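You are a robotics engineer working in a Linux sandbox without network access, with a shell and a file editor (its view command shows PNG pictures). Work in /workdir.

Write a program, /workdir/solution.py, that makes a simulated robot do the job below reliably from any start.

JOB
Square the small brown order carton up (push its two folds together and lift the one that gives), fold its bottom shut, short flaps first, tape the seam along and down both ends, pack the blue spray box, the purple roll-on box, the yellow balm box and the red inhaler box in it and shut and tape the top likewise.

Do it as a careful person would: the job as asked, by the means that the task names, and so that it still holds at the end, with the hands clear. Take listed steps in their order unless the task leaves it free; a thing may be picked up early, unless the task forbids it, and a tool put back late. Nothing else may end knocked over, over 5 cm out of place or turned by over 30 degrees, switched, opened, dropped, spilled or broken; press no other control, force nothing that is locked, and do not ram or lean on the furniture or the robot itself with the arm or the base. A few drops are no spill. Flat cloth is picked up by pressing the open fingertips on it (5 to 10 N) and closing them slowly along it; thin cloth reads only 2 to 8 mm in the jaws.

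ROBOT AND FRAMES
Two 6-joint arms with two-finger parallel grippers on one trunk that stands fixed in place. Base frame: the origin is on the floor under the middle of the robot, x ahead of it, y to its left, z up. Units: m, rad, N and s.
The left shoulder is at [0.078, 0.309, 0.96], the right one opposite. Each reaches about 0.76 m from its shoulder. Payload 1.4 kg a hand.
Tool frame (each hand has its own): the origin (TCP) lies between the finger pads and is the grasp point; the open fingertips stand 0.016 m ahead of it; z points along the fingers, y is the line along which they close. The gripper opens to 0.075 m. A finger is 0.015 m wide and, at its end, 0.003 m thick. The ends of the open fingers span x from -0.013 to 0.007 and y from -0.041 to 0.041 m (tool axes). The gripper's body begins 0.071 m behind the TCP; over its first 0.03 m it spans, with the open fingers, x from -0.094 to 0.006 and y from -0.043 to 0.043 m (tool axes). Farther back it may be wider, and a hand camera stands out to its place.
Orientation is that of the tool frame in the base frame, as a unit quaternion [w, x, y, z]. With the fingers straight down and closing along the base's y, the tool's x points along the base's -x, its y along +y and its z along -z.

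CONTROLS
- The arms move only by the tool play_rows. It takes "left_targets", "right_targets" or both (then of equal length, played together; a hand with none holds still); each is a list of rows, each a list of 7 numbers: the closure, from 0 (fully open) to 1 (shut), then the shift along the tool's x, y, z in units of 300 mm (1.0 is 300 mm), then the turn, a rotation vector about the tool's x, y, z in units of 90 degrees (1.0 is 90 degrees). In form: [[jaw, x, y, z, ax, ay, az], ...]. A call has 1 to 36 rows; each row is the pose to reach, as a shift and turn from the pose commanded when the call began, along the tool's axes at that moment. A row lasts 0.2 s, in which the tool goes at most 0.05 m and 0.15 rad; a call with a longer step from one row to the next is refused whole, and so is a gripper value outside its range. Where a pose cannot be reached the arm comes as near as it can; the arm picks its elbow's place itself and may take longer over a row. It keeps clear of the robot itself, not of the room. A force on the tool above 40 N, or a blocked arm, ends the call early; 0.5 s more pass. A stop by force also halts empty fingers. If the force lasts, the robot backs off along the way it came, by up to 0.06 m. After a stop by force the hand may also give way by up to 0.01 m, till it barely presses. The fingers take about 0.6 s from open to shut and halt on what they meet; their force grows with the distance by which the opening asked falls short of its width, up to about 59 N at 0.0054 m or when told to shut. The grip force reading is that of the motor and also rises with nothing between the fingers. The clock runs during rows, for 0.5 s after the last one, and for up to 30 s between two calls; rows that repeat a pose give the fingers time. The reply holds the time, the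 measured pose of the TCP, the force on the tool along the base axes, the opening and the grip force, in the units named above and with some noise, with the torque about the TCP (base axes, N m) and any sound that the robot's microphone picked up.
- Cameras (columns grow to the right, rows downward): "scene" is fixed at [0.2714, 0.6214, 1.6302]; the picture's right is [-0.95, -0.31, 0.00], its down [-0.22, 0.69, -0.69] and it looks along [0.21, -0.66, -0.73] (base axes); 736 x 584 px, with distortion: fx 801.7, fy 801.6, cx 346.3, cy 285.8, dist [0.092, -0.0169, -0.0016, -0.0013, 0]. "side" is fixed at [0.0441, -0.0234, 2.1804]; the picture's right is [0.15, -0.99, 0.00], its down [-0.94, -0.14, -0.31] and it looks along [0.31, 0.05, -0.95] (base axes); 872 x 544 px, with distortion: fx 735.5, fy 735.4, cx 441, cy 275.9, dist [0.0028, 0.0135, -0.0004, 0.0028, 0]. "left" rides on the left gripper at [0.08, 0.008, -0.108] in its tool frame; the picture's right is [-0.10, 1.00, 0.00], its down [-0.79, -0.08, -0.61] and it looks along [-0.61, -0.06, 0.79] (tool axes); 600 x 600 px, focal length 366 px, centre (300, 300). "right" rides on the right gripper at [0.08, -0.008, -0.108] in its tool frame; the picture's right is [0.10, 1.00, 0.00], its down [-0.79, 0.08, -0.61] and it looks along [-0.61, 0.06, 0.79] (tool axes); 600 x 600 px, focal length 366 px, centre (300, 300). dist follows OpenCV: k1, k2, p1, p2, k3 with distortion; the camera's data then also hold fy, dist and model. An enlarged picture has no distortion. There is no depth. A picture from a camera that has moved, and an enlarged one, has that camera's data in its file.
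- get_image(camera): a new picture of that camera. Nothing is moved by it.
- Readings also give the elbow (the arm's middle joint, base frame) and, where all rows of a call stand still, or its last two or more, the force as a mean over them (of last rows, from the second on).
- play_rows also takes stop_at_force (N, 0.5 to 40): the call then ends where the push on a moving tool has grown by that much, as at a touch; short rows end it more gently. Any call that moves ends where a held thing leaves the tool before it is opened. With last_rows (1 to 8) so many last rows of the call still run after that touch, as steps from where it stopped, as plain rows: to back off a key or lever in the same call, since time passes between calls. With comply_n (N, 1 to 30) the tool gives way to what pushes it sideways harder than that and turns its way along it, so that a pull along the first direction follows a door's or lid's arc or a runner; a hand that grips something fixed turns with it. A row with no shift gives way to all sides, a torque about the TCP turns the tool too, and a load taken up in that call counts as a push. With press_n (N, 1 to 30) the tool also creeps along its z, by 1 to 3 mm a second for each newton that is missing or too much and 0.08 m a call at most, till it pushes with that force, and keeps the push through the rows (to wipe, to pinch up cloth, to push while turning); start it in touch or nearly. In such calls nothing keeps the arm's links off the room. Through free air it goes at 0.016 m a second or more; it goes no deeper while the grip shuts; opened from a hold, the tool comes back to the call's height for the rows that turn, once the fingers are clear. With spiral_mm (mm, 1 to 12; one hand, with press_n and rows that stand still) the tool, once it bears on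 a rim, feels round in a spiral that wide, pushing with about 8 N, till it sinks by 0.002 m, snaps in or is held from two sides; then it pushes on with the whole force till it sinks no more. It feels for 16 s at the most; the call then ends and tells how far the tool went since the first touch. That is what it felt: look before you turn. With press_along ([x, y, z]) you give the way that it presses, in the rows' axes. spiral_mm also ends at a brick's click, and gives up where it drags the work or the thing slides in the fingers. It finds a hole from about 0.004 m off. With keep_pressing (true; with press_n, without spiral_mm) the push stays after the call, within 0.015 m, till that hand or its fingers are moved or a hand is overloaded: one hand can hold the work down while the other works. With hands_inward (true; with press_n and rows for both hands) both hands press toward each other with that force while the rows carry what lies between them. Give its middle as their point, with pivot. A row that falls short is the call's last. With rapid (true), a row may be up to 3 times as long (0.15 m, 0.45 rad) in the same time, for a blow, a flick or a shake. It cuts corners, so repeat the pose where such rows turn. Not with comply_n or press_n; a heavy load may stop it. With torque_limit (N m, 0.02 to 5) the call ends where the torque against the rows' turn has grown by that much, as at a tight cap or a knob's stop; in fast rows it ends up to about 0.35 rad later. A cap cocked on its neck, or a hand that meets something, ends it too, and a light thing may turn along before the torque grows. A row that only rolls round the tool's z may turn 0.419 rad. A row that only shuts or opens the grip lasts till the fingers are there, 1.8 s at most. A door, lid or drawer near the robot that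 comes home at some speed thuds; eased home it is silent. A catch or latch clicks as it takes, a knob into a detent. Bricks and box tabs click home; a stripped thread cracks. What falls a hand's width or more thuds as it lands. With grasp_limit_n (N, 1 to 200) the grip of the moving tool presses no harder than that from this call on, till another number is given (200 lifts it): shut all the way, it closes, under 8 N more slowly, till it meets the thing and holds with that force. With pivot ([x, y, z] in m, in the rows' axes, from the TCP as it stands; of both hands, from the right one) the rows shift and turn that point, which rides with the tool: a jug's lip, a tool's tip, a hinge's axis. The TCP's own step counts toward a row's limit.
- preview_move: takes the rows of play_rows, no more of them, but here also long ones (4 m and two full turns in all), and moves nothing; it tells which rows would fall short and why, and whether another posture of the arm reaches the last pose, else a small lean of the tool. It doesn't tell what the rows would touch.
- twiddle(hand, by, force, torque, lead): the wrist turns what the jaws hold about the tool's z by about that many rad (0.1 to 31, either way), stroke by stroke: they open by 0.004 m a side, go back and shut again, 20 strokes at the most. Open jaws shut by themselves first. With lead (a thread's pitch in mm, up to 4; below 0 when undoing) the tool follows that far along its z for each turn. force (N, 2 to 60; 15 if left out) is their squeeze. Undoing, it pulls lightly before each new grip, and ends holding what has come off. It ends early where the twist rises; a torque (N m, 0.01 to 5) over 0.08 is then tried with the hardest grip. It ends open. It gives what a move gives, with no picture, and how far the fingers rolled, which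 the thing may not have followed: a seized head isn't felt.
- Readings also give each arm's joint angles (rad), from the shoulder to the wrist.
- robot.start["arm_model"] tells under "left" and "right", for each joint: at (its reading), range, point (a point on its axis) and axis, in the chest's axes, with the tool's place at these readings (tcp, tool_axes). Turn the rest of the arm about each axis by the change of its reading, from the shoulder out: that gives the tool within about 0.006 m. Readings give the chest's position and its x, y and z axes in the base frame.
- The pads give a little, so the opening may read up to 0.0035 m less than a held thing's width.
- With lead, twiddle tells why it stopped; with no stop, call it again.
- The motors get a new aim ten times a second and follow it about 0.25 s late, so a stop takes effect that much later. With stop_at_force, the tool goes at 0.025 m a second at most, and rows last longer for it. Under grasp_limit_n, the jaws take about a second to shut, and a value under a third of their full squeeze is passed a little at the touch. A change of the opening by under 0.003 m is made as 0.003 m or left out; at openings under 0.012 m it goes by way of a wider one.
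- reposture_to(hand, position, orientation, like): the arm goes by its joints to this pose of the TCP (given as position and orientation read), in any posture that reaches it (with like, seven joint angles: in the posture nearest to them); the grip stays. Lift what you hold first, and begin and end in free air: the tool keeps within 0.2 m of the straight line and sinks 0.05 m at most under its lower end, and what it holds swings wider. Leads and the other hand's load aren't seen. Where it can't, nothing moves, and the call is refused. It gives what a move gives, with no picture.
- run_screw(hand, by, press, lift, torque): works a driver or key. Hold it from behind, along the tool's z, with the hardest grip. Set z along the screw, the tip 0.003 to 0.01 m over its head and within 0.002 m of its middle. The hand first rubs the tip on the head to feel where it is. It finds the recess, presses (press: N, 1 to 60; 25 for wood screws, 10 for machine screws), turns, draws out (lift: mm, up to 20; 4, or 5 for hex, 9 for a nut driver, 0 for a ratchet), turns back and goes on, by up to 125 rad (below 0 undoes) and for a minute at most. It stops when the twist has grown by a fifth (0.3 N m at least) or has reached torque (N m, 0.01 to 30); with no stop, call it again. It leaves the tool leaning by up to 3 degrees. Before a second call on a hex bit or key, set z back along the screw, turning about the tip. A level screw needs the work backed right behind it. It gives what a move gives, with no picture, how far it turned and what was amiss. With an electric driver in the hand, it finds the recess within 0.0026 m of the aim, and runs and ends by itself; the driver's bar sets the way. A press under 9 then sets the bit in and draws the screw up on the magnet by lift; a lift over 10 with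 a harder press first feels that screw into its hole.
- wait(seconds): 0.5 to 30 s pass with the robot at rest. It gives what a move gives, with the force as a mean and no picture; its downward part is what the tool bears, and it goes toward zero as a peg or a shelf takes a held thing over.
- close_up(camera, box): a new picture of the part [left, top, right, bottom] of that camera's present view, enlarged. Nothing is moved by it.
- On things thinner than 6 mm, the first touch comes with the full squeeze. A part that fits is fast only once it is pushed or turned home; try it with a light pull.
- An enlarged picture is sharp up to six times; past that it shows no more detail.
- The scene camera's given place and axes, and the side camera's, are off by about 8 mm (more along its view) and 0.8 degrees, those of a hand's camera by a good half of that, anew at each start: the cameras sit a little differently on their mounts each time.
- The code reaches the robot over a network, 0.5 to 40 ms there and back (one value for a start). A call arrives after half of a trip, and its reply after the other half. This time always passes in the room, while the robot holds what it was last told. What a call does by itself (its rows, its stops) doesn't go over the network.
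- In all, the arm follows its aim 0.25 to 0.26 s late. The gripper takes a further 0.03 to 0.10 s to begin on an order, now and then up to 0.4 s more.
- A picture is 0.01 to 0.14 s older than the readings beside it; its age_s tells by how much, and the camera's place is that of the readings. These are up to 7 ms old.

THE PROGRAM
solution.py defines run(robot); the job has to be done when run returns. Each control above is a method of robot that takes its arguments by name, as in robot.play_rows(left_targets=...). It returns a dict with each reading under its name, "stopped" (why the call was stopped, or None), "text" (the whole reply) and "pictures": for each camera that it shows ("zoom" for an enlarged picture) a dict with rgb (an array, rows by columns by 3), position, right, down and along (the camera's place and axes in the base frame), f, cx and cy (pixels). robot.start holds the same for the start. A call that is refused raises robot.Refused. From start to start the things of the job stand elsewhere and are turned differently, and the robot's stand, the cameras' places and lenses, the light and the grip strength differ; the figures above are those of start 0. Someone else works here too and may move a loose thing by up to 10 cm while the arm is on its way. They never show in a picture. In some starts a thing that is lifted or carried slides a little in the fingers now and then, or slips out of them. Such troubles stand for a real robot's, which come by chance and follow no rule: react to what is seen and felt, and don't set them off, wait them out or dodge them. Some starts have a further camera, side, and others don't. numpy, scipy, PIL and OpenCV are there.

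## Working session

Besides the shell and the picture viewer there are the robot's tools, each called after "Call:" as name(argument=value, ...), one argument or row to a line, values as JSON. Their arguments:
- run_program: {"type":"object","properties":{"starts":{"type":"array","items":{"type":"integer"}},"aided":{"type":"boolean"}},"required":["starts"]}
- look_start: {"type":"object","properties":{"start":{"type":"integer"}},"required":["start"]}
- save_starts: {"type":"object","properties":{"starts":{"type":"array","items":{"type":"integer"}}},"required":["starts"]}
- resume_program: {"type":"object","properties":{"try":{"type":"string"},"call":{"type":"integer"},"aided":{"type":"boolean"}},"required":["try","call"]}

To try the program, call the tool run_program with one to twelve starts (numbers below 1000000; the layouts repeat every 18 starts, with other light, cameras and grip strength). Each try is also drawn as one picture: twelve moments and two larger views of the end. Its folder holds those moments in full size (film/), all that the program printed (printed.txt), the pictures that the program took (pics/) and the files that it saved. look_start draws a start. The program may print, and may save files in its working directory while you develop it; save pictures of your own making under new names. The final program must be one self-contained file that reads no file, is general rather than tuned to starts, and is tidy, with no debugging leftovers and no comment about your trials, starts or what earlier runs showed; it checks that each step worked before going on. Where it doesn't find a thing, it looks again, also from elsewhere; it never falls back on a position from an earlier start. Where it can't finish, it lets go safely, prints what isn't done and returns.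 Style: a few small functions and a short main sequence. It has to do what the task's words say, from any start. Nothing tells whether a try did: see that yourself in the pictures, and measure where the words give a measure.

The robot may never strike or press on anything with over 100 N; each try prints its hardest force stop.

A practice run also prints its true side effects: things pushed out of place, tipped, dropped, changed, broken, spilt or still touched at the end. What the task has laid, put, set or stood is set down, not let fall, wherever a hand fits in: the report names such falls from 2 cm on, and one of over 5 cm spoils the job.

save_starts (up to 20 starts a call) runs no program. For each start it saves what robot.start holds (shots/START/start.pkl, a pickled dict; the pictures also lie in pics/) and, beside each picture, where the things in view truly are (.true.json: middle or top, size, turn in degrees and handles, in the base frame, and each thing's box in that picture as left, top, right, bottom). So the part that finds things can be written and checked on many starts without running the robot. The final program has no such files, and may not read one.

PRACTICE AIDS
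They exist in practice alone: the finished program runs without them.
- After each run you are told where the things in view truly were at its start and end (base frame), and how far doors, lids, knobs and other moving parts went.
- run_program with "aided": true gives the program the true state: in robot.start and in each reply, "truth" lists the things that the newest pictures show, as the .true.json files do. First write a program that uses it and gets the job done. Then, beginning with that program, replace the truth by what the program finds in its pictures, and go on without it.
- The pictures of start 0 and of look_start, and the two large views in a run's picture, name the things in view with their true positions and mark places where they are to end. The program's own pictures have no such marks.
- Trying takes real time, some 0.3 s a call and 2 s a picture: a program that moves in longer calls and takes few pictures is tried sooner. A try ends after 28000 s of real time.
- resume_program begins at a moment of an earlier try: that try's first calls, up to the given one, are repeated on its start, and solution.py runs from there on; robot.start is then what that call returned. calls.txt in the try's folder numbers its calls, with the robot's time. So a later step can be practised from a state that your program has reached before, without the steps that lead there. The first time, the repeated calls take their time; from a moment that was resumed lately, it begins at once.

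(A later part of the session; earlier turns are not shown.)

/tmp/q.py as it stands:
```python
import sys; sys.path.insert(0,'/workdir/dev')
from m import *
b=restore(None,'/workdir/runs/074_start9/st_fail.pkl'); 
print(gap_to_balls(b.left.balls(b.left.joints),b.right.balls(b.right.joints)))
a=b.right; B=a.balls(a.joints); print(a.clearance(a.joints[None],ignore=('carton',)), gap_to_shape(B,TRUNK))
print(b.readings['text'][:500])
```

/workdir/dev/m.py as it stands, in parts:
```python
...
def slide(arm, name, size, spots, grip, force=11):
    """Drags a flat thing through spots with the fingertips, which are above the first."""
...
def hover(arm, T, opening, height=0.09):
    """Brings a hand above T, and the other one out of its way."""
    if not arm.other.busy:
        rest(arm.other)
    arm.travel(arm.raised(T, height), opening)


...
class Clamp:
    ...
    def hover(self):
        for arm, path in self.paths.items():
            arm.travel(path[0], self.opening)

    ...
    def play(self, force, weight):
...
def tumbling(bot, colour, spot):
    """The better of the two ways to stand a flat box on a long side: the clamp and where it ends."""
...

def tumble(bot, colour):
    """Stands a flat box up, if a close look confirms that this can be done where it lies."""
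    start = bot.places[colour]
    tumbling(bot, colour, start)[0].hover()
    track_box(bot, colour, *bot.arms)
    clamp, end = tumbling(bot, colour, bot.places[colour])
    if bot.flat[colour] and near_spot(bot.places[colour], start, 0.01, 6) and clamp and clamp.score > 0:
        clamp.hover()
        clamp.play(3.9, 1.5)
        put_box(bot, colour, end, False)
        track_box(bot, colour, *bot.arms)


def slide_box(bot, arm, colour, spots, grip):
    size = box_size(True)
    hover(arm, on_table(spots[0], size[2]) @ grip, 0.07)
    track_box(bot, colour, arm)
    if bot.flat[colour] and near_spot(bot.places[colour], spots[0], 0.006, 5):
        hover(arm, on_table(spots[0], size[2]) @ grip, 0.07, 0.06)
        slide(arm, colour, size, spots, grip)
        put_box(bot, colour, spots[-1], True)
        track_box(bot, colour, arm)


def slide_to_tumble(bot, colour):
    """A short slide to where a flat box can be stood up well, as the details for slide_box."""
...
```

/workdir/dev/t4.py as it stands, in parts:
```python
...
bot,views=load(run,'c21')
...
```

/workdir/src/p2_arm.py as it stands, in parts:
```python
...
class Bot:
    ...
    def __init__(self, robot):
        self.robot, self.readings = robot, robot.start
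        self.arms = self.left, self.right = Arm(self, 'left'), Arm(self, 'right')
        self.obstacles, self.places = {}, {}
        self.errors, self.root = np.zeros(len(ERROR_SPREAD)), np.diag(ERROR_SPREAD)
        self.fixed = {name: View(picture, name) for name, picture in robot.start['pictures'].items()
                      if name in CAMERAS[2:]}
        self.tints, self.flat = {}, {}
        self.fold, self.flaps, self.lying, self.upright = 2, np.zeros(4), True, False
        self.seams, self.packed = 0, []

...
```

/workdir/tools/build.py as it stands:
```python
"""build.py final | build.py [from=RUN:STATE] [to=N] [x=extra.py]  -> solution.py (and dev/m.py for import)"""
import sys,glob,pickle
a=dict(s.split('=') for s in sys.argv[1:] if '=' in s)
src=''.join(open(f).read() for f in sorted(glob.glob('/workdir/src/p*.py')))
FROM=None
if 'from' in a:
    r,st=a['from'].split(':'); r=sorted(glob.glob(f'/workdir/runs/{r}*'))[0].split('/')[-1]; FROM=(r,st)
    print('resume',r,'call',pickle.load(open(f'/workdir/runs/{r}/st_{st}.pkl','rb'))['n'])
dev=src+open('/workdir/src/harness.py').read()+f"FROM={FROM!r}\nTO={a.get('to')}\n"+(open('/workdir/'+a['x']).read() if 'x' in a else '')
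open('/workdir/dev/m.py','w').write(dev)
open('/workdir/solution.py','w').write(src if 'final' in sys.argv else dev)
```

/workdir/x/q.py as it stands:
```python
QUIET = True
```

```bash
cd /workdir; cp /tmp/src_0958/p2_arm.py src/; sed -n 291,430p src/p5_boxes.py
```

```text
def pick_box(bot, arm, colour, grip, opening, lift):
    """Grips and lifts a standing box; false if it is not where it was."""
    start = bot.places[colour]
    hover(arm, on_table(start) @ grip, opening)
    track_box(bot, colour, arm)
    if bot.flat[colour] or not near_spot(bot.places[colour], start, 0.01, 6):
        return False
    bot.places[colour][2] = start[2] + wrap(bot.places[colour][2] - start[2], 180)
    T = on_table(bot.places[colour]) @ grip
    arm.travel(arm.raised(T, 0.045))
    arm.settle()
    arm.move(T, step=0.008)
    arm.settle(rounds=1)
    arm.set_jaws(0, grasp_limit_n=30)
    arm.opening = 0
    check(abs(arm.reading('opening') - 0.034) < 0.005, 'the %s box was not gripped' % colour)
    del bot.obstacles[colour]
    arm.held = colour
    arm.bear(grip, *BOX_LOAD)
    arm.move(arm.raised(T, 0.03), arm.raised(T, lift), step=0.015)
    return True


def gauge(arm, shape, colours, *arms, turns=(0,), least=0):
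    """Looks how a thing, whose shape is given in its own frame, sits in the fingers; gives the true grip."""
    bot, T = arm.bot, arm.place

    def placed(x):
        return T @ nudged(np.eye(4), x) @ inverse(arm.grip)

    views = [bot.look(other) for other in (arm, *arms)] + bot.look_fixed(at(T, arm.weight[1]), 0.22)
    fits = [Fit(bot, lambda x: moved(shape, placed(x)), np.r_[0 * Y, np.radians(angle) * Y], [0.008, 0.002, 0.005, 0.02, 0.1, 0.02],
                views, colours, 0.015, others_than(bot)) for angle in turns]
    fit = max(fits, key=lambda fit: fit.support * fit.quality)
    check(fit.support > 40 and fit.quality > least, 'what the %s hand holds is not clearly seen' % arm.name)
    return inverse(placed(fit.x)) @ T


def let_go(arm, opening):
    arm.weight, arm.cargo, arm.held = (0 * Z, TIP), arm.cargo[:0], None
    arm.move()
    arm.set_jaws(opening)


def touching_down(arm, goal):
    """The tool pose that stands the held box at goal; one that has turned in the fingers may come down on an edge."""
    T = on_table(goal) @ arm.grip
    if arm.solve(T)[1] > 0:
        return T
    T = arm.raised(T, 0)
    corners = at(T @ inverse(arm.grip), BOX * list(itertools.product((-0.5, 0.5), (-0.5, 0.5), (0, 1))))
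    return shifted(T, (TABLE - corners[:, 2].min()) * Z)


def set_box_down(bot, arm, goal, opening):
    colour, T = arm.held, touching_down(arm, goal)
    arm.travel(arm.raised(T, 0.1))
    arm.move(arm.raised(T, 0.03), shifted(T, 0.01 * Z), step=0.015)
    arm.settle()
    arm.move(shifted(T, -0.002 * Z), step=0.003)
    let_go(arm, opening)
    put_box(bot, colour, goal, False)
    arm.move(arm.raised(T, 0.04), arm.raised(T, 0.09), step=0.015)
    track_box(bot, colour, arm)


def carry_box(bot, arm, colour, goal, grip, opening):
    if pick_box(bot, arm, colour, grip, opening, 0.1):
        set_box_down(bot, arm, goal, opening)


def carry_to_any(bot, arm, colour, goals, then=None, margin=0.025):
    """The first goal to which the arm can carry a box, and from which then could take it."""
    start = bot.places[colour]
    if carry_grip(arm, colour, start)[0] < 0.001:
        return None
    gap, inside = footing(bot, goals, BOX, (colour,))
    elsewhere = [not near_spot(spot, start, 0.025, 15) for spot in goals]
    for spot in np.array(goals)[(gap > margin) & (inside > 0.05) & elsewhere][:40]:
        if then is None or carry_grip(then, colour, spot)[0] > 0.007:
            for goal in (spot, spot + [0, 0, 180]):
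                score, grip, opening = carry_grip(arm, colour, start, goal)
                if score > 0.001:
                    return arm, colour, goal, grip, opening


def store_depth(bot):
    """How far in on the table the boxes wait to be packed."""
    return np.clip(at(inverse(bot.table), bot.right.shoulder)[0] + 0.58, 0.345, 0.415)


def stored(bot, colour):
    x, y, heading = in_table(bot, bot.places[colour])
    return not bot.flat[colour] and x > store_depth(bot) - 0.03 and y < 0.03 and abs(wrap(heading, 180)) < 20


def next_box_move(bot, colours):
    """What to do next to get one of these boxes standing at the back of the table."""
    slots, anywhere = ([table_spot(bot, store_depth(bot) + x, y, 0) for x in (0, 0.025) for y in np.arange(-0.24, 0.01, pitch)]
                       for pitch in (0.071, 0.01))
    middle = [table_spot(bot, x, y, heading) for x in np.arange(0.08, 0.26, 0.03)
              for y in np.arange(-0.1, 0.4, 0.03) for heading in (0, 30, -30)]
    middle.sort(key=lambda spot: np.linalg.norm(spot[:2] - [0.37, -0.02]))
    colours = sorted(colours, key=lambda colour: bot.places[colour][1])
    standing, flat = [c for c in colours if not bot.flat[c]], [c for c in colours if bot.flat[c]]
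    for colour in standing:
        yield carry_box, carry_to_any(bot, bot.right, colour, slots, bot.right, 0.028)
    for colour in standing:
        for arm in () if near_spot(bot.places[colour], middle[0], 0.04, 40) else bot.arms:
            yield carry_box, carry_to_any(bot, arm, colour, middle, bot.right)
    for colour in standing:
        yield carry_box, carry_to_any(bot, bot.right, colour, anywhere, margin=0.022)
    for colour in flat:
        clamp, _ = tumbling(bot, colour, bot.places[colour])
        yield tumble, clamp and clamp.score > 0.005 and (colour,)
    for colour in flat:
        yield slide_box, slide_to_tumble(bot, colour)
    for colour in flat[::-1]:
        yield slide_box, slide_apart(bot, colour)


def unpacked(bot):
    return [colour for colour in BOXES if colour not in bot.packed]


def store_boxes(bot):
    """Stands all boxes up at the back of the table, out of the carton's way."""
    for _ in range(30):
        colours = [colour for colour in unpacked(bot) if not stored(bot, colour)]
        if not colours:
            return
        action, details = next((move for move in next_box_move(bot, colours) if move[1]), (None, None))
        check(action, 'there is no way to move the boxes')
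        action(bot, *details)
    raise Trouble('the boxes could not be stood aside')
```

```bash
cd /workdir; python3 - <<'E'
import sys; sys.path.insert(0,'tools'); from ed import *
sub(p2,"self.tints, self.flat = {}, {}","self.tints, self.flat, self.clamped = {}, {}, set()")
sub(p5,"""        clamp.hover()
        clamp.play(3.9, 1.5)
""","""        clamp.hover()
        bot.clamped.add(colour)
        clamp.play(3.9, 1.5)
""")
sub(p5,"""        slide(arm, colour, size, spots, grip)
        put_box""","""        slide(arm, colour, size, spots, grip)
        bot.clamped.discard(colour)
        put_box""")
sub(p5,"""    for colour in flat:
        clamp, _ = tumbling(bot, colour, bot.places[colour])
        yield tumble, clamp and clamp.score > 0.005 and (colour,)
    for colour in flat:
        yield slide_box, slide_to_tumble(bot, colour)
""","""    for colour in flat:
        yield tumble, colour not in bot.clamped and can_tumble(bot, colour)
    for colour in flat:
        yield slide_box, slide_to_tumble(bot, colour)
    for colour in flat:    # only now once more where it would not stand up
        yield tumble, colour in bot.clamped and can_tumble(bot, colour)
""")
sub(p5,'''def tumble(bot, colour):
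''','''def can_tumble(bot, colour):
    """The details for tumble, if there is room for it where the box lies."""
    clamp, _ = tumbling(bot, colour, bot.places[colour])
    return clamp and clamp.score > 0.005 and (colour,)


def tumble(bot, colour):
''')
sub(p9,"tries=5","tries=7")
E
grep -n "TRIES" src/harness.py; grep -n "def restore" -A22 src/harness.py | head -50; python3 tools/build.py; time python3 tools/dry.py 3 | cut -c1-200 | tail -3
```

```text
69:TRIES = 3
83:            t, c = time.time(), time.process_time(); check(attempt(bot, noting(step), TRIES), 'gave up')
34:def restore(robot, path):
35-    d = pickle.load(open(path, 'rb')); bot = Bot.__new__(Bot); vars(bot).update(d['bot']); TR.update(d['tr']); bot.robot = Spy(robot, d['n']) if robot else None; bot.readings = d['readings']
36-    bot.arms = bot.left, bot.right = Arm.__new__(Arm), Arm.__new__(Arm)
37-    for a, s in zip(bot.arms, d['arms']): vars(a).update({'held': None, **s}); a.bot = bot
38-    bot.fixed = {k: unlite(v) for k, v in d['fixed'].items()}; bot.kw = d['kw']
39-    for k, v in dict(squeezes={}, lying=True, upright=False, packed=[], seams=int(d['bot'].get('upright', 0))).items(): vars(bot).setdefault(k, v)
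40-    if 'grip' in vars(bot): bot.right.grip = bot.grip
41-    return bot
42-def overlay(view, shape, place=None, col=(255, 0, 0), im=None):
43-    im = view.rgb[..., ::-1].clip(0, 255).astype(np.uint8).copy() if im is None else im
44-    for p in outline(shape, view, view.place if place is None else place, None, 0.004)[2]: cv2.circle(im, (int(round(p[0])), int(round(p[1]))), 1, col, -1)
45-    return im
46-def flaps():
47-    c = NOW.get('carton', {})
48-    return 'T %s yaw %s tilt %s ' % (c.get('centre'), c.get('yaw'), c.get('tilt')) + ' '.join('%s%.0f' % (''.join(w[0] for w in k.split()), v['now']) for k, v in sorted(NOW.items()) if 'now' in v and abs(v['now']) > 2.5 and k != 'back wall')
49-def show(bot, tag='', arms=None):
50-    print(bot.robot.n, tag, ' | '.join('%s e%s%s F%s op%.1f' % (a.name[0], (d[:3] * 1000).round(0), np.degrees(d[3:]).round(0), a.reading('contact_force').round(0), a.reading('opening') * 1000) for a in arms or bot.arms for d in [difference(a.goal, a.place)]).replace('. ', ' ').replace('.]', ']').replace('  ', ' '))
51-def snap(bot, tag, target, radius=0.18, save=True):
52-    views = bot.look_fixed(np.asarray(target), radius); show(bot, tag); print('     ', flaps())
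53-    if save:
54-        for v in views: cv2.imwrite(f'my_{bot.robot.n:04d}_{tag}_{v.camera}.jpg', v.rgb[..., ::-1].clip(0, 255).astype(np.uint8))
55-_view = Bot.view
56-def _logged(self, *a):

t=1736 calls=664 hands/play:1423=-1 trunkR/set_box_down^:1609=4 trunkR/let_go^:1592=4
real	0m50.027s
user	0m46.513s
sys	0m3.630s
```

```bash
cd /workdir; sed -i 's/^TRIES = 3/TRIES = 4/; s/dict(squeezes={}, lying=True/dict(clamped=set(), squeezes={}, lying=True/' src/harness.py; python3 tools/build.py x=x/q.py
```

```text
(no output)
```

Call:
run_program(
  starts=[2006,2007,2008,2009,2010,2011],
)

```text
start 2006: the program ran to its end; ended at 1875 s after 1200 calls; force stops 0; side effects: none; picture: runs/159_start2006/film.png
truly, at the start (base frame, m): small brown order carton middle [0.291, -0.22, 0.742], turned -118.0 degrees; blue spray box middle [0.626, 0.125, 0.757], turned -161.0 degrees; small brown order carton inside top [0.249, -0.198, 0.818], turned -118.0 degrees; purple roll-on box middle [0.493, 0.074, 0.757], turned 119.0 degrees; yellow balm box middle [0.438, -0.086, 0.757], turned 140.0 degrees; red inhaler box middle [0.578, -0.117, 0.757], turned 53.0 degrees; small brown order carton left wall middle [0.303, -0.198, 0.748], turned to 2.0 degrees (shut 90.0, open 0.0); small brown order carton left top flap middle [0.38, -0.239, 0.748], turned to 0.0 degrees (shut 90.0, open 0.0); small brown order carton front top flap middle [0.371, -0.263, 0.742], turned to 0.0 degrees (shut 90.0, open 0.0); small brown order carton left bottom flap middle [0.225, -0.157, 0.748], turned to 0.0 degrees (shut 90.0, open 0.0); small brown order carton front bottom flap middle [0.21, -0.177, 0.742], turned to 0.0 degrees (shut 90.0, open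 0.0); small brown order carton back wall middle [0.22, -0.352, 0.751], turned to 178.0 degrees (shut 90.0, open 0.0); small brown order carton back top flap middle [0.301, -0.395, 0.751], turned to 0.0 degrees (shut 90.0, open 0.0); small brown order carton back bottom flap middle [0.14, -0.309, 0.751], turned to 0.0 degrees (shut 90.0, open 0.0); carton leaflet middle [0.678, -0.233, 0.873], turned -135.0 degrees; red tape gun middle [0.09, -0.545, 0.769], turned -35.0 degrees
truly, at the end (base frame, m): small brown order carton middle [0.462, -0.097, 0.795], turned -50.0 degrees; blue spray box middle [0.428, -0.174, 0.788], turned -140.0 degrees; small brown order carton inside top [0.403, -0.147, 0.748], turned -50.0 degrees; purple roll-on box middle [0.454, -0.207, 0.788], turned -139.0 degrees; yellow balm box middle [0.355, -0.089, 0.788], turned 40.0 degrees; red inhaler box middle [0.381, -0.121, 0.788], turned 40.0 degrees; red tape gun middle [0.089, -0.547, 0.769], turned -35.0 degrees
truly, parts that move: small brown order carton left wall turns from 90 (shut) to 0 (open) degrees: 2 at the start, 2 to 135 on the way, 89.7 at the end; small brown order carton left top flap turns from 90 (shut) to 0 (open) degrees: 0 at the start, 0 to 100.2 on the way, 90 at the end; small brown order carton front top flap turns from 90 (shut) to 0 (open) degrees: 0 at the start, -2.3 to 90.3 on the way, 90.3 at the end; small brown order carton left bottom flap turns from 90 (shut) to 0 (open) degrees: 0 at the start, 0 to 112.9 on the way, 89.7 at the end; small brown order carton front bottom flap turns from 90 (shut) to 0 (open) degrees: 0 at the start, -0.7 to 90.3 on the way, 90 at the end; small brown order carton back wall turns from 90 (shut) to 0 (open)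 degrees: 178 at the start, 45 to 178 on the way, 90.3 at the end; small brown order carton back top flap turns from 90 (shut) to 0 (open) degrees: 0 at the start, -17.3 to 90.3 on the way, 90.1 at the end; small brown order carton back bottom flap turns from 90 (shut) to 0 (open) degrees: 0 at the start, -4.7 to 90.3 on the way, 90 at the end

start 2007: the program ran to its end; ended at 1810 s after 1151 calls; force stops 0; side effects: none; picture: runs/159_start2007/film.png
truly, at the start (base frame, m): small brown order carton middle [0.42, -0.299, 0.742], turned -81.0 degrees; blue spray box middle [0.293, 0.153, 0.757], turned 174.0 degrees; small brown order carton inside top [0.374, -0.307, 0.818], turned -81.0 degrees; purple roll-on box middle [0.425, 0.077, 0.757], turned 27.0 degrees; yellow balm box middle [0.375, -0.021, 0.781], turned 0.0 degrees; red inhaler box middle [0.44, -0.103, 0.757], turned 162.0 degrees; small brown order carton left bottom flap middle [0.33, -0.289, 0.748], turned to 0.0 degrees (shut 90.0, open 0.0); small brown order carton front bottom flap middle [0.33, -0.314, 0.742], turned to 0.0 degrees (shut 90.0, open 0.0); small brown order carton left wall middle [0.416, -0.275, 0.748], turned to 2.0 degrees (shut 90.0, open 0.0); small brown order carton left top flap middle [0.502, -0.261, 0.748], turned to 0.0 degrees (shut 90.0, open 0.0); small brown order carton front top flap middle [0.51, -0.285, 0.742], turned to 0.0 degrees (shut 90.0, open 0.0); small brown order carton back bottom flap middle [0.354, -0.462, 0.751], turned to 0.0 degrees (shut 90.0, open 0.0); brown gift tray middle [0.5, 0.35, 0.755], turned -90.0 degrees; small brown order carton back wall middle [0.444, -0.447, 0.751], turned to 178.0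 degrees (shut 90.0, open 0.0); small brown order carton back top flap middle [0.534, -0.433, 0.751], turned to 0.0 degrees (shut 90.0, open 0.0); carton leaflet middle [0.643, -0.031, 0.873], turned -91.0 degrees
truly, at the end (base frame, m): small brown order carton middle [0.448, -0.119, 0.795], turned -51.0 degrees; blue spray box middle [0.34, -0.106, 0.788], turned 40.0 degrees; small brown order carton inside top [0.389, -0.167, 0.748], turned -51.0 degrees; purple roll-on box middle [0.367, -0.138, 0.788], turned 39.0 degrees; yellow balm box middle [0.411, -0.196, 0.788], turned 40.0 degrees; red inhaler box middle [0.44, -0.229, 0.788], turned 40.0 degrees; red tape gun middle [0.449, -0.67, 0.769], turned 11.0 degrees; small brown order carton back wall middle [0.33, -0.217, 0.795], turned to 90.9 degrees (shut 90.0, open 0.0); small brown order carton back top flap middle [0.36, -0.193, 0.848], turned to 90.1 degrees (shut 90.0, open 0.0)
truly, parts that move: small brown order carton left bottom flap turns from 90 (shut) to 0 (open) degrees: 0 at the start, 0 to 89.7 on the way, 89.7 at the end; small brown order carton front bottom flap turns from 90 (shut) to 0 (open) degrees: 0 at the start, 0 to 90 on the way, 90 at the end; small brown order carton left wall turns from 90 (shut) to 0 (open) degrees: 2 at the start, 2 to 89.2 on the way, 89.1 at the end; small brown order carton left top flap turns from 90 (shut) to 0 (open) degrees: 0 at the start, 0 to 100.2 on the way, 90 at the end; small brown order carton front top flap turns from 90 (shut) to 0 (open) degrees: 0 at the start, -0.7 to 90.3 on the way, 90.3 at the end; small brown order carton back bottom flap turns from 90 (shut) to 0 (open) degrees: 0 at the start, 0 to 90 on the way, 90 at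 the end; small brown order carton back wall turns from 90 (shut) to 0 (open) degrees: 178 at the start, 90.8 to 178 on the way, 90.9 at the end; small brown order carton back top flap turns from 90 (shut) to 0 (open) degrees: 0 at the start, -14.3 to 90.3 on the way, 90.1 at the end

start 2008: the program ran to its end; ended at 1930 s after 1241 calls; force stops 0; side effects: none; picture: runs/159_start2008/film.png
truly, at the start (base frame, m): blue spray box middle [0.453, 0.321, 0.757], turned -58.0 degrees; small brown order carton inside top [0.463, -0.115, 0.818], turned -90.0 degrees; purple roll-on box middle [0.479, 0.197, 0.781], turned 0.0 degrees; yellow balm box middle [0.475, 0.129, 0.781], turned 0.0 degrees; red inhaler box middle [0.588, 0.113, 0.757], turned -105.0 degrees; small brown order carton left bottom flap middle [0.423, -0.09, 0.748], turned to 0.0 degrees (shut 90.0, open 0.0); small brown order carton front bottom flap middle [0.419, -0.115, 0.742], turned to 0.0 degrees (shut 90.0, open 0.0); small brown order carton back bottom flap middle [0.419, -0.265, 0.751], turned to 0.0 degrees (shut 90.0, open 0.0); small brown order carton left wall middle [0.51, -0.09, 0.748], turned to 2.0 degrees (shut 90.0, open 0.0); small brown order carton right bottom flap middle [0.423, -0.29, 0.744], turned to -0.0 degrees (shut 90.0, open 0.0); small brown order carton back wall middle [0.51, -0.265, 0.751], turned to 178.0 degrees (shut 90.0, open 0.0); small brown order carton right wall middle [0.51, -0.29, 0.744], turned to 2.0 degrees (shut 90.0, open 0.0); small brown order carton left top flap middle [0.597, -0.09, 0.748], turned to 0.0 degrees (shut 90.0, open 0.0); small brown order carton front top flap middle [0.601, -0.115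, 0.742], turned to 0.0 degrees (shut 90.0, open 0.0)
truly, at the end (base frame, m): small brown order carton middle [0.499, -0.113, 0.795], turned -44.0 degrees; blue spray box middle [0.42, -0.147, 0.788], turned 44.0 degrees; red inhaler box middle [0.474, -0.193, 0.788], turned -134.0 degrees
truly, parts that move: small brown order carton left bottom flap turns from 90 (shut) to 0 (open) degrees: 0 at the start, 0 to 105.4 on the way, 89.7 at the end; small brown order carton front bottom flap turns from 90 (shut) to 0 (open) degrees: 0 at the start, -0.6 to 90.3 on the way, 90 at the end; small brown order carton back bottom flap turns from 90 (shut) to 0 (open) degrees: 0 at the start, -1.9 to 90.3 on the way, 90 at the end; small brown order carton left wall turns from 90 (shut) to 0 (open) degrees: 2 at the start, 2 to 135 on the way, 89 at the end; small brown order carton right bottom flap turns from 90 (shut) to 0 (open) degrees: -0 at the start, -0 to 96.4 on the way, 89.7 at the end; small brown order carton back wall turns from 90 (shut) to 0 (open) degrees: 178 at the start, 45 to 178 on the way, 91 at the end; small brown order carton right wall turns from 90 (shut) to 0 (open) degrees: 2 at the start, 2 to 135 on the way, 89 at the end; small brown order carton left top flap turns from 90 (shut) to 0 (open) degrees: 0 at the start, 0 to 100.3 on the way, 90 at the end
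!! call 1049 shut_and_tape:2449 tape_far_half:2400 roll_on_seam:2357
Trouble: the roller is not on the seam

start 2009: the program ran to its end; ended at 1711 s after 1113 calls; force stops 0; side effects: none; picture: runs/159_start2009/film.png
truly, at the start (base frame, m): small brown order carton middle [0.378, -0.242, 0.742], turned -85.0 degrees; blue spray box middle [0.4, 0.143, 0.757], turned -76.0 degrees; small brown order carton inside top [0.332, -0.246, 0.818], turned -85.0 degrees; purple roll-on box middle [0.525, 0.06, 0.757], turned 71.0 degrees; yellow balm box middle [0.32, -0.016, 0.757], turned -87.0 degrees; red inhaler box middle [0.419, -0.032, 0.757], turned 83.0 degrees; small brown order carton left wall middle [0.376, -0.217, 0.748], turned to 2.0 degrees (shut 90.0, open 0.0); small brown order carton left bottom flap middle [0.289, -0.224, 0.748], turned to 0.0 degrees (shut 90.0, open 0.0); small brown order carton front bottom flap middle [0.287, -0.25, 0.742], turned to 0.0 degrees (shut 90.0, open 0.0); small brown order carton left top flap middle [0.464, -0.21, 0.748], turned to 0.0 degrees (shut 90.0, open 0.0); small brown order carton front top flap middle [0.469, -0.235, 0.742], turned to 0.0 degrees (shut 90.0, open 0.0); small brown order carton back wall middle [0.391, -0.392, 0.751], turned to 178.0 degrees (shut 90.0, open 0.0); small brown order carton back bottom flap middle [0.3, -0.399, 0.751], turned to 0.0 degrees (shut 90.0, open 0.0); small brown order carton back top flap middle [0.482, -0.384, 0.751], turned to 0.0 degrees (shut 90.0, open 0.0); brown gift tray middle [0.55, 0.4, 0.755], turned -90.0 degrees; carton leaflet middle [0.694, 0.015, 0.873], turned -90.0 degrees
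truly, at the end (base frame, m): small brown order carton middle [0.472, -0.116, 0.795], turned -47.0 degrees; blue spray box middle [0.364, -0.111, 0.788], turned -137.0 degrees; small brown order carton inside top [0.415, -0.168, 0.748], turned -47.0 degrees; purple roll-on box middle [0.443, -0.193, 0.788], turned 43.0 degrees; yellow balm box middle [0.47, -0.224, 0.788], turned -137.0 degrees; red inhaler box middle [0.39, -0.141, 0.788], turned 42.0 degrees; red tape gun middle [0.498, -0.621, 0.769], turned 10.0 degrees
truly, parts that move: small brown order carton left wall turns from 90 (shut) to 0 (open) degrees: 2 at the start, 2 to 89.7 on the way, 89.6 at the end; small brown order carton left bottom flap turns from 90 (shut) to 0 (open) degrees: 0 at the start, 0 to 89.8 on the way, 89.7 at the end; small brown order carton front bottom flap turns from 90 (shut) to 0 (open) degrees: 0 at the start, 0 to 90.1 on the way, 90 at the end; small brown order carton left top flap turns from 90 (shut) to 0 (open) degrees: 0 at the start, 0 to 100.2 on the way, 90 at the end; small brown order carton front top flap turns from 90 (shut) to 0 (open) degrees: 0 at the start, -1.6 to 90.3 on the way, 90.3 at the end; small brown order carton back wall turns from 90 (shut) to 0 (open) degrees: 178 at the start, 90.3 to 178 on the way, 90.4 at the end; small brown order carton back bottom flap turns from 90 (shut) to 0 (open) degrees: 0 at the start, 0 to 90 on the way, 90 at the end; small brown order carton back top flap turns from 90 (shut) to 0 (open) degrees: 0 at the start, -13.8 to 90.3 on the way, 90.1 at the end

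start 2010: the program ran to its end; ended at 1666 s after 1086 calls; force stops 0; side effects: none; picture: runs/159_start2010/film.png
truly, at the start (base frame, m): small brown order carton middle [0.46, -0.215, 0.742], turned -90.0 degrees; blue spray box middle [0.418, 0.183, 0.757], turned 173.0 degrees; small brown order carton inside top [0.413, -0.215, 0.818], turned -90.0 degrees; purple roll-on box middle [0.429, 0.097, 0.781], turned 0.0 degrees; yellow balm box middle [0.393, -0.017, 0.757], turned 7.0 degrees; red inhaler box middle [0.441, -0.085, 0.781], turned 180.0 degrees; small brown order carton left bottom flap middle [0.373, -0.19, 0.748], turned to 0.0 degrees (shut 90.0, open 0.0); small brown order carton front bottom flap middle [0.369, -0.215, 0.742], turned to 0.0 degrees (shut 90.0, open 0.0); small brown order carton back bottom flap middle [0.369, -0.365, 0.751], turned to 0.0 degrees (shut 90.0, open 0.0); small brown order carton left wall middle [0.46, -0.19, 0.748], turned to 2.0 degrees (shut 90.0, open 0.0); small brown order carton right bottom flap middle [0.373, -0.39, 0.744], turned to -0.0 degrees (shut 90.0, open 0.0); small brown order carton back wall middle [0.46, -0.365, 0.751], turned to 178.0 degrees (shut 90.0, open 0.0); small brown order carton right wall middle [0.46, -0.39, 0.744], turned to 2.0 degrees (shut 90.0, open 0.0); small brown order carton left top flap middle [0.548, -0.19, 0.748], turned to 0.0 degrees (shut 90.0, open 0.0); small brown order carton front top flap middle [0.551, -0.215, 0.742], turned to 0.0 degrees (shut 90.0, open 0.0); small brown order carton back top flap middle [0.551, -0.365, 0.751], turned to 0.0 degrees (shut 90.0, open 0.0)
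truly, at the end (base frame, m): small brown order carton middle [0.479, -0.118, 0.795], turned -49.0 degrees; blue spray box middle [0.447, -0.194, 0.788], turned 42.0 degrees; small brown order carton inside top [0.421, -0.168, 0.748], turned -49.0 degrees; purple roll-on box middle [0.472, -0.226, 0.788], turned 43.0 degrees; yellow balm box middle [0.371, -0.112, 0.788], turned 40.0 degrees; red inhaler box middle [0.398, -0.144, 0.788], turned -140.0 degrees; red tape gun middle [0.498, -0.622, 0.769], turned 10.0 degrees
truly, parts that move: small brown order carton left bottom flap turns from 90 (shut) to 0 (open) degrees: 0 at the start, 0 to 112.2 on the way, 89.7 at the end; small brown order carton front bottom flap turns from 90 (shut) to 0 (open) degrees: 0 at the start, 0 to 90.3 on the way, 90 at the end; small brown order carton back bottom flap turns from 90 (shut) to 0 (open) degrees: 0 at the start, -2 to 90.3 on the way, 90 at the end; small brown order carton left wall turns from 90 (shut) to 0 (open) degrees: 2 at the start, 2 to 135 on the way, 89.8 at the end; small brown order carton right bottom flap turns from 90 (shut) to 0 (open) degrees: -0 at the start, -0 to 98.4 on the way, 89.7 at the end; small brown order carton back wall turns from 90 (shut) to 0 (open) degrees: 178 at the start, 45 to 178 on the way, 90.2 at the end; small brown order carton right wall turns from 90 (shut) to 0 (open) degrees: 2 at the start, 2 to 135 on the way, 89.8 at the end; small brown order carton left top flap turns from 90 (shut) to 0 (open) degrees: 0 at the start, -0.3 to 100.2 on the way, 90 at the end

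start 2011: the program ran to its end; ended at 2145 s after 1357 calls; force stops 0; side effects: none; picture: runs/159_start2011/film.png
truly, at the start (base frame, m): small brown order carton middle [0.476, -0.276, 0.742], turned -102.0 degrees; blue spray box middle [0.47, 0.125, 0.781], turned -7.0 degrees; small brown order carton inside top [0.43, -0.266, 0.818], turned -102.0 degrees; purple roll-on box middle [0.536, 0.041, 0.757], turned 177.0 degrees; yellow balm box middle [0.475, -0.021, 0.781], turned 0.0 degrees; red inhaler box middle [0.509, -0.097, 0.757], turned -5.0 degrees; small brown order carton left bottom flap middle [0.395, -0.234, 0.748], turned to 0.0 degrees (shut 90.0, open 0.0); small brown order carton front bottom flap middle [0.386, -0.257, 0.742], turned to 0.0 degrees (shut 90.0, open 0.0); small brown order carton left wall middle [0.481, -0.251, 0.748], turned to 2.0 degrees (shut 90.0, open 0.0); small brown order carton back bottom flap middle [0.356, -0.404, 0.751], turned to 0.0 degrees (shut 90.0, open 0.0); small brown order carton right bottom flap middle [0.355, -0.429, 0.744], turned to -0.0 degrees (shut 90.0, open 0.0); small brown order carton back wall middle [0.445, -0.423, 0.751], turned to 178.0 degrees (shut 90.0, open 0.0); small brown order carton right wall middle [0.44, -0.447, 0.744], turned to 2.0 degrees (shut 90.0, open 0.0); small brown order carton left top flap middle [0.566, -0.269, 0.748], turned to 0.0 degrees (shut 90.0, open 0.0); small brown order carton front top flap middle [0.565, -0.294, 0.742], turned to 0.0 degrees (shut 90.0, open 0.0); small brown order carton back top flap middle [0.535, -0.441, 0.751], turned to 0.0 degrees (shut 90.0, open 0.0)
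truly, at the end (base frame, m): small brown order carton middle [0.487, -0.121, 0.795], turned -48.0 degrees; blue spray box middle [0.485, -0.233, 0.788], turned 44.0 degrees; purple roll-on box middle [0.46, -0.199, 0.788], turned -137.0 degrees; yellow balm box middle [0.408, -0.148, 0.788], turned 41.0 degrees; red inhaler box middle [0.379, -0.12, 0.788], turned -138.0 degrees
truly, parts that move: small brown order carton left bottom flap turns from 90 (shut) to 0 (open) degrees: 0 at the start, 0 to 111.5 on the way, 89.7 at the end; small brown order carton front bottom flap turns from 90 (shut) to 0 (open) degrees: 0 at the start, -0.7 to 90.3 on the way, 90 at the end; small brown order carton left wall turns from 90 (shut) to 0 (open) degrees: 2 at the start, 2 to 135 on the way, 88.4 at the end; small brown order carton back bottom flap turns from 90 (shut) to 0 (open) degrees: 0 at the start, -2 to 90.3 on the way, 90 at the end; small brown order carton right bottom flap turns from 90 (shut) to 0 (open) degrees: -0 at the start, -0.1 to 98.9 on the way, 89.7 at the end; small brown order carton back wall turns from 90 (shut) to 0 (open) degrees: 178 at the start, 45 to 178 on the way, 91.6 at the end; small brown order carton right wall turns from 90 (shut) to 0 (open) degrees: 2 at the start, 2 to 135 on the way, 88.4 at the end; small brown order carton left top flap turns from 90 (shut) to 0 (open) degrees: 0 at the start, 0 to 100.3 on the way, 90 at the end
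!! call 597 shut_and_tape:2446 fold_flaps:2217 press_near_flap:2202 settle:402 settle:549 send:498 take:516
Trouble: a move ended early: stopped in row 4 (left hand): the arm was blocked (hand on something outside); the commanded pose is now the measured one
!! call 664 shut_and_tape:2446 fold_flaps:2217 press_near_flap:2204
Trouble: the long flaps are not both held down
```

```bash
cd /workdir; for s in 2006 2007 2008 2009 2010 2011; do echo == $s; grep -hE "tape [0-9]|== 11" runs/159_start$s/log.txt | cut -c1-150; done; sed -n '/== 9 /,$p' runs/159_start2008/log.txt | cut -c1-200; echo; sed -n '/== 6 /,/== 7 /p' runs/159_start2011/log.txt | cut -c1-200; cat > tools/ends.py <<'E'
import sys,cv2,numpy as np,glob
ims=[]
for d in sorted(glob.glob(f'/workdir/runs/{sys.argv[1]}_start*')):
    im=cv2.imread(d+'/film.png')[600:1000,60:580].copy(); cv2.putText(im,d.split('start')[-1],(5,25),0,0.8,(0,255,255),2); ims.append(im)
ims+=[0*ims[0]]*(-len(ims)%3)
cv2.imwrite('/workdir/v/ends.png',np.vstack([np.hstack(ims[k:k+3]) for k in range(0,len(ims),3)]))
E
python3 tools/ends.py 159
```

```text
== 2006
  706 tape 4 [32 32 32 32 32 33 34 15 12 31 29]
  1167 tape 4 [32 31 31 31 32 33 34  9  6 35 33]
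== 11 put the tape gun back: call 1192 t=1864 real 20 cpu 2
== 2007
  680 tape 4 [30 30 31 31 32 32 33 21 19 35 34]
  1143 tape 4 [36 31 31 31 31 31 32 25 25 29 28]
== 11 put the tape gun back: call 1143 t=1796 real 0 cpu 0
== 2008
  603 tape 4 [30 30 31 30 47 31 32 17 18 33 32]
  1208 tape 4 [28 28 28 28 28 31 31 17 18 33 32]
== 11 put the tape gun back: call 1233 t=1918 real 19 cpu 3
== 2009
  624 tape 8 [31 31 33 34 34 33 33 20 17 34 32]
  1079 tape 4 [30 30 30 30 29 30 30 20 19 33 37]
== 11 put the tape gun back: call 1104 t=1699 real 21 cpu 2
== 2010
  600 tape 4 [30 30 31 31 31 30 30 14 14 32 31]
  1051 tape 4 [31 30 30 30 30 31 34 24 25 30 29]
== 11 put the tape gun back: call 1077 t=1654 real 19 cpu 2
== 2011
  860 tape 4 [24 24 23 24 23 29 30 15 15 29 27]
  1322 tape 4 [25 25 25 25 24 29 30 20 19 32 31]
== 11 put the tape gun back: call 1348 t=2132 real 20 cpu 3
== 9 pack the boxes: call 903 t=1361 real 201 cpu 29
  908 carton [  0.433  -0.1   131.982] fold 91 [-1. -0. -0. -0.] False  None  q 0.90 [71, 127, 170]
  922 carton [  0.44   -0.159 132.613] fold 91 [ 3. -0.  0. -0.] False  None  q 0.89 [65, 105, 171]
  928 carton [  0.441  -0.159 132.65 ] fold 91 [ 1. -0. -0. -0.] False  None  q 0.85 [48, 87, 62, 112]
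  948 carton [  0.44   -0.159 132.536] fold 91 [ 1. 95. -0. 94.] False  None  q 0.96 [107, 92, 136]
  970 carton [  0.438  -0.16  134.191] fold 91 [90. 95. -0. 94.] False  None  q 0.94 [76, 58, 68]
== state c994 call 994 t=1505
  1012 carton [  0.438  -0.159 134.115] fold 91 [90. 95. 91. 94.] False  None  q 0.96 [107, 48, 103]
  1016 gauge [-7. -0.  5.] [-0.9 -4.6 -0.4] 
!! call 1049 shut_and_tape:2449 tape_far_half:2400 roll_on_seam:2357
Trouble: the roller is not on the seam
   NOTE 1051 ['the left forearm leant on something, up to 7 N']
  1078 found carton [  0.448  -0.168 135.996]  fold 91 [52. 87. 50. 87.] T None yaw None tilt None 
  1084 carton [  0.448  -0.168 136.014] fold 91 [52. 87. 52. 87.] False  None  q 0.95 [171, 69, 136]
  1104 carton [  0.448  -0.168 135.928] fold 91 [90. 87. 52. 87.] False  None  q 0.93 [83, 50, 44]
== state c1114 call 1114 t=1720
  1132 carton [  0.448  -0.167 135.748] fold 91 [90. 87. 90. 87.] False  None  q 0.96 [140, 46, 99]
  1136 gauge [ 3. -0. 10.] [ 0.5 -2.4 -0.6] 
  1175 carton [  0.448  -0.167 135.76 ] fold 91 [88. 87. 90. 87.] False  None  q 0.77 [32, 0, 141, 101]
== state c1191 call 1191 t=1853
   NOTE 1192 ['heard: snap']
  1208 tape 4 [28 28 28 28 28 31 31 17 18 33 32]
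== 10 shut and tape its top: call 1208 t=1881 real 375 cpu 23
== 11 put the tape gun back: call 1233 t=1918 real 19 cpu 3

== 6 stand it up: call 525 t=852 real 19 cpu 3
  531 carton [  0.435  -0.173 131.995] fold 90 [-1. -0.  0. -0.] False  None  q 0.80 [53, 91, 115, 269]
  551 carton [  0.435  -0.173 132.033] fold 89 [-1. 95. -0. 93.] False  None  q 0.90 [99, 116, 184]
  574 carton [  0.435  -0.171 132.223] fold 89 [90. 95. -0. 93.] False  None  q 0.91 [89, 107, 169]
   NOTE 595 ['stopped in row 4 (left hand): the arm was blocked (hand on something outside); the commanded pose is now the measured one']
!! call 597 shut_and_tape:2446 fold_flaps:2217 press_near_flap:2202 settle:402 settle:549 send:498 take:516
Trouble: a move ended early: stopped in row 4 (left hand): the arm was blocked (hand on something outside); the commanded pose is now the measured one
  617 found carton [  0.438  -0.169 129.892]  fold 90 [51. 85. 38. 85.] T None yaw None tilt None 
  631 carton [  0.437  -0.17  129.955] fold 90 [50. 83. 37. 85.] False  None  q 0.93 [171, 117, 229]
  650 carton [  0.438  -0.166 129.657] fold 90 [90. 85. 37. 85.] False  None  q 0.90 [113, 112, 151]
!! call 664 shut_and_tape:2446 fold_flaps:2217 press_near_flap:2204
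Trouble: the long flaps are not both held down
  684 found carton [  0.438  -0.143 114.73 ]  fold 88 [52. 87. 50. 86.] T None yaw None tilt None 
  710 carton [  0.431  -0.17  131.771] fold 88 [52. 87. 50. 86.] False  None  q 0.90 [114, 107, 82, 221]
  714 carton [  0.431  -0.17  131.764] fold 88 [52. 87. 50. 87.] False  None  q 0.92 [165, 81, 222]
  736 carton [  0.432  -0.169 131.472] fold 88 [89. 86. 50. 87.] False  None  q 0.92 [86, 115, 166]
== state c745 call 745 t=1226
  787 carton [  0.436  -0.167 130.482] fold 88 [90. 86. 89. 87.] False  None  q 0.93 [138, 134, 127]
  791 gauge [ 3. -0.  1.] [-0.2 -0.  -0.3] 
  825 carton [  0.434  -0.169 130.58 ] fold 88 [90. 86. 90. 87.] False  None  q 0.72 [42, 0, 135, 106]
== state c843 call 843 t=1391
   NOTE 844 ['heard: snap']
  860 tape 4 [24 24 23 24 23 29 30 15 15 29 27]
== 7 shut and tape its bottom: call 860 t=1418 real 355 cpu 46
```

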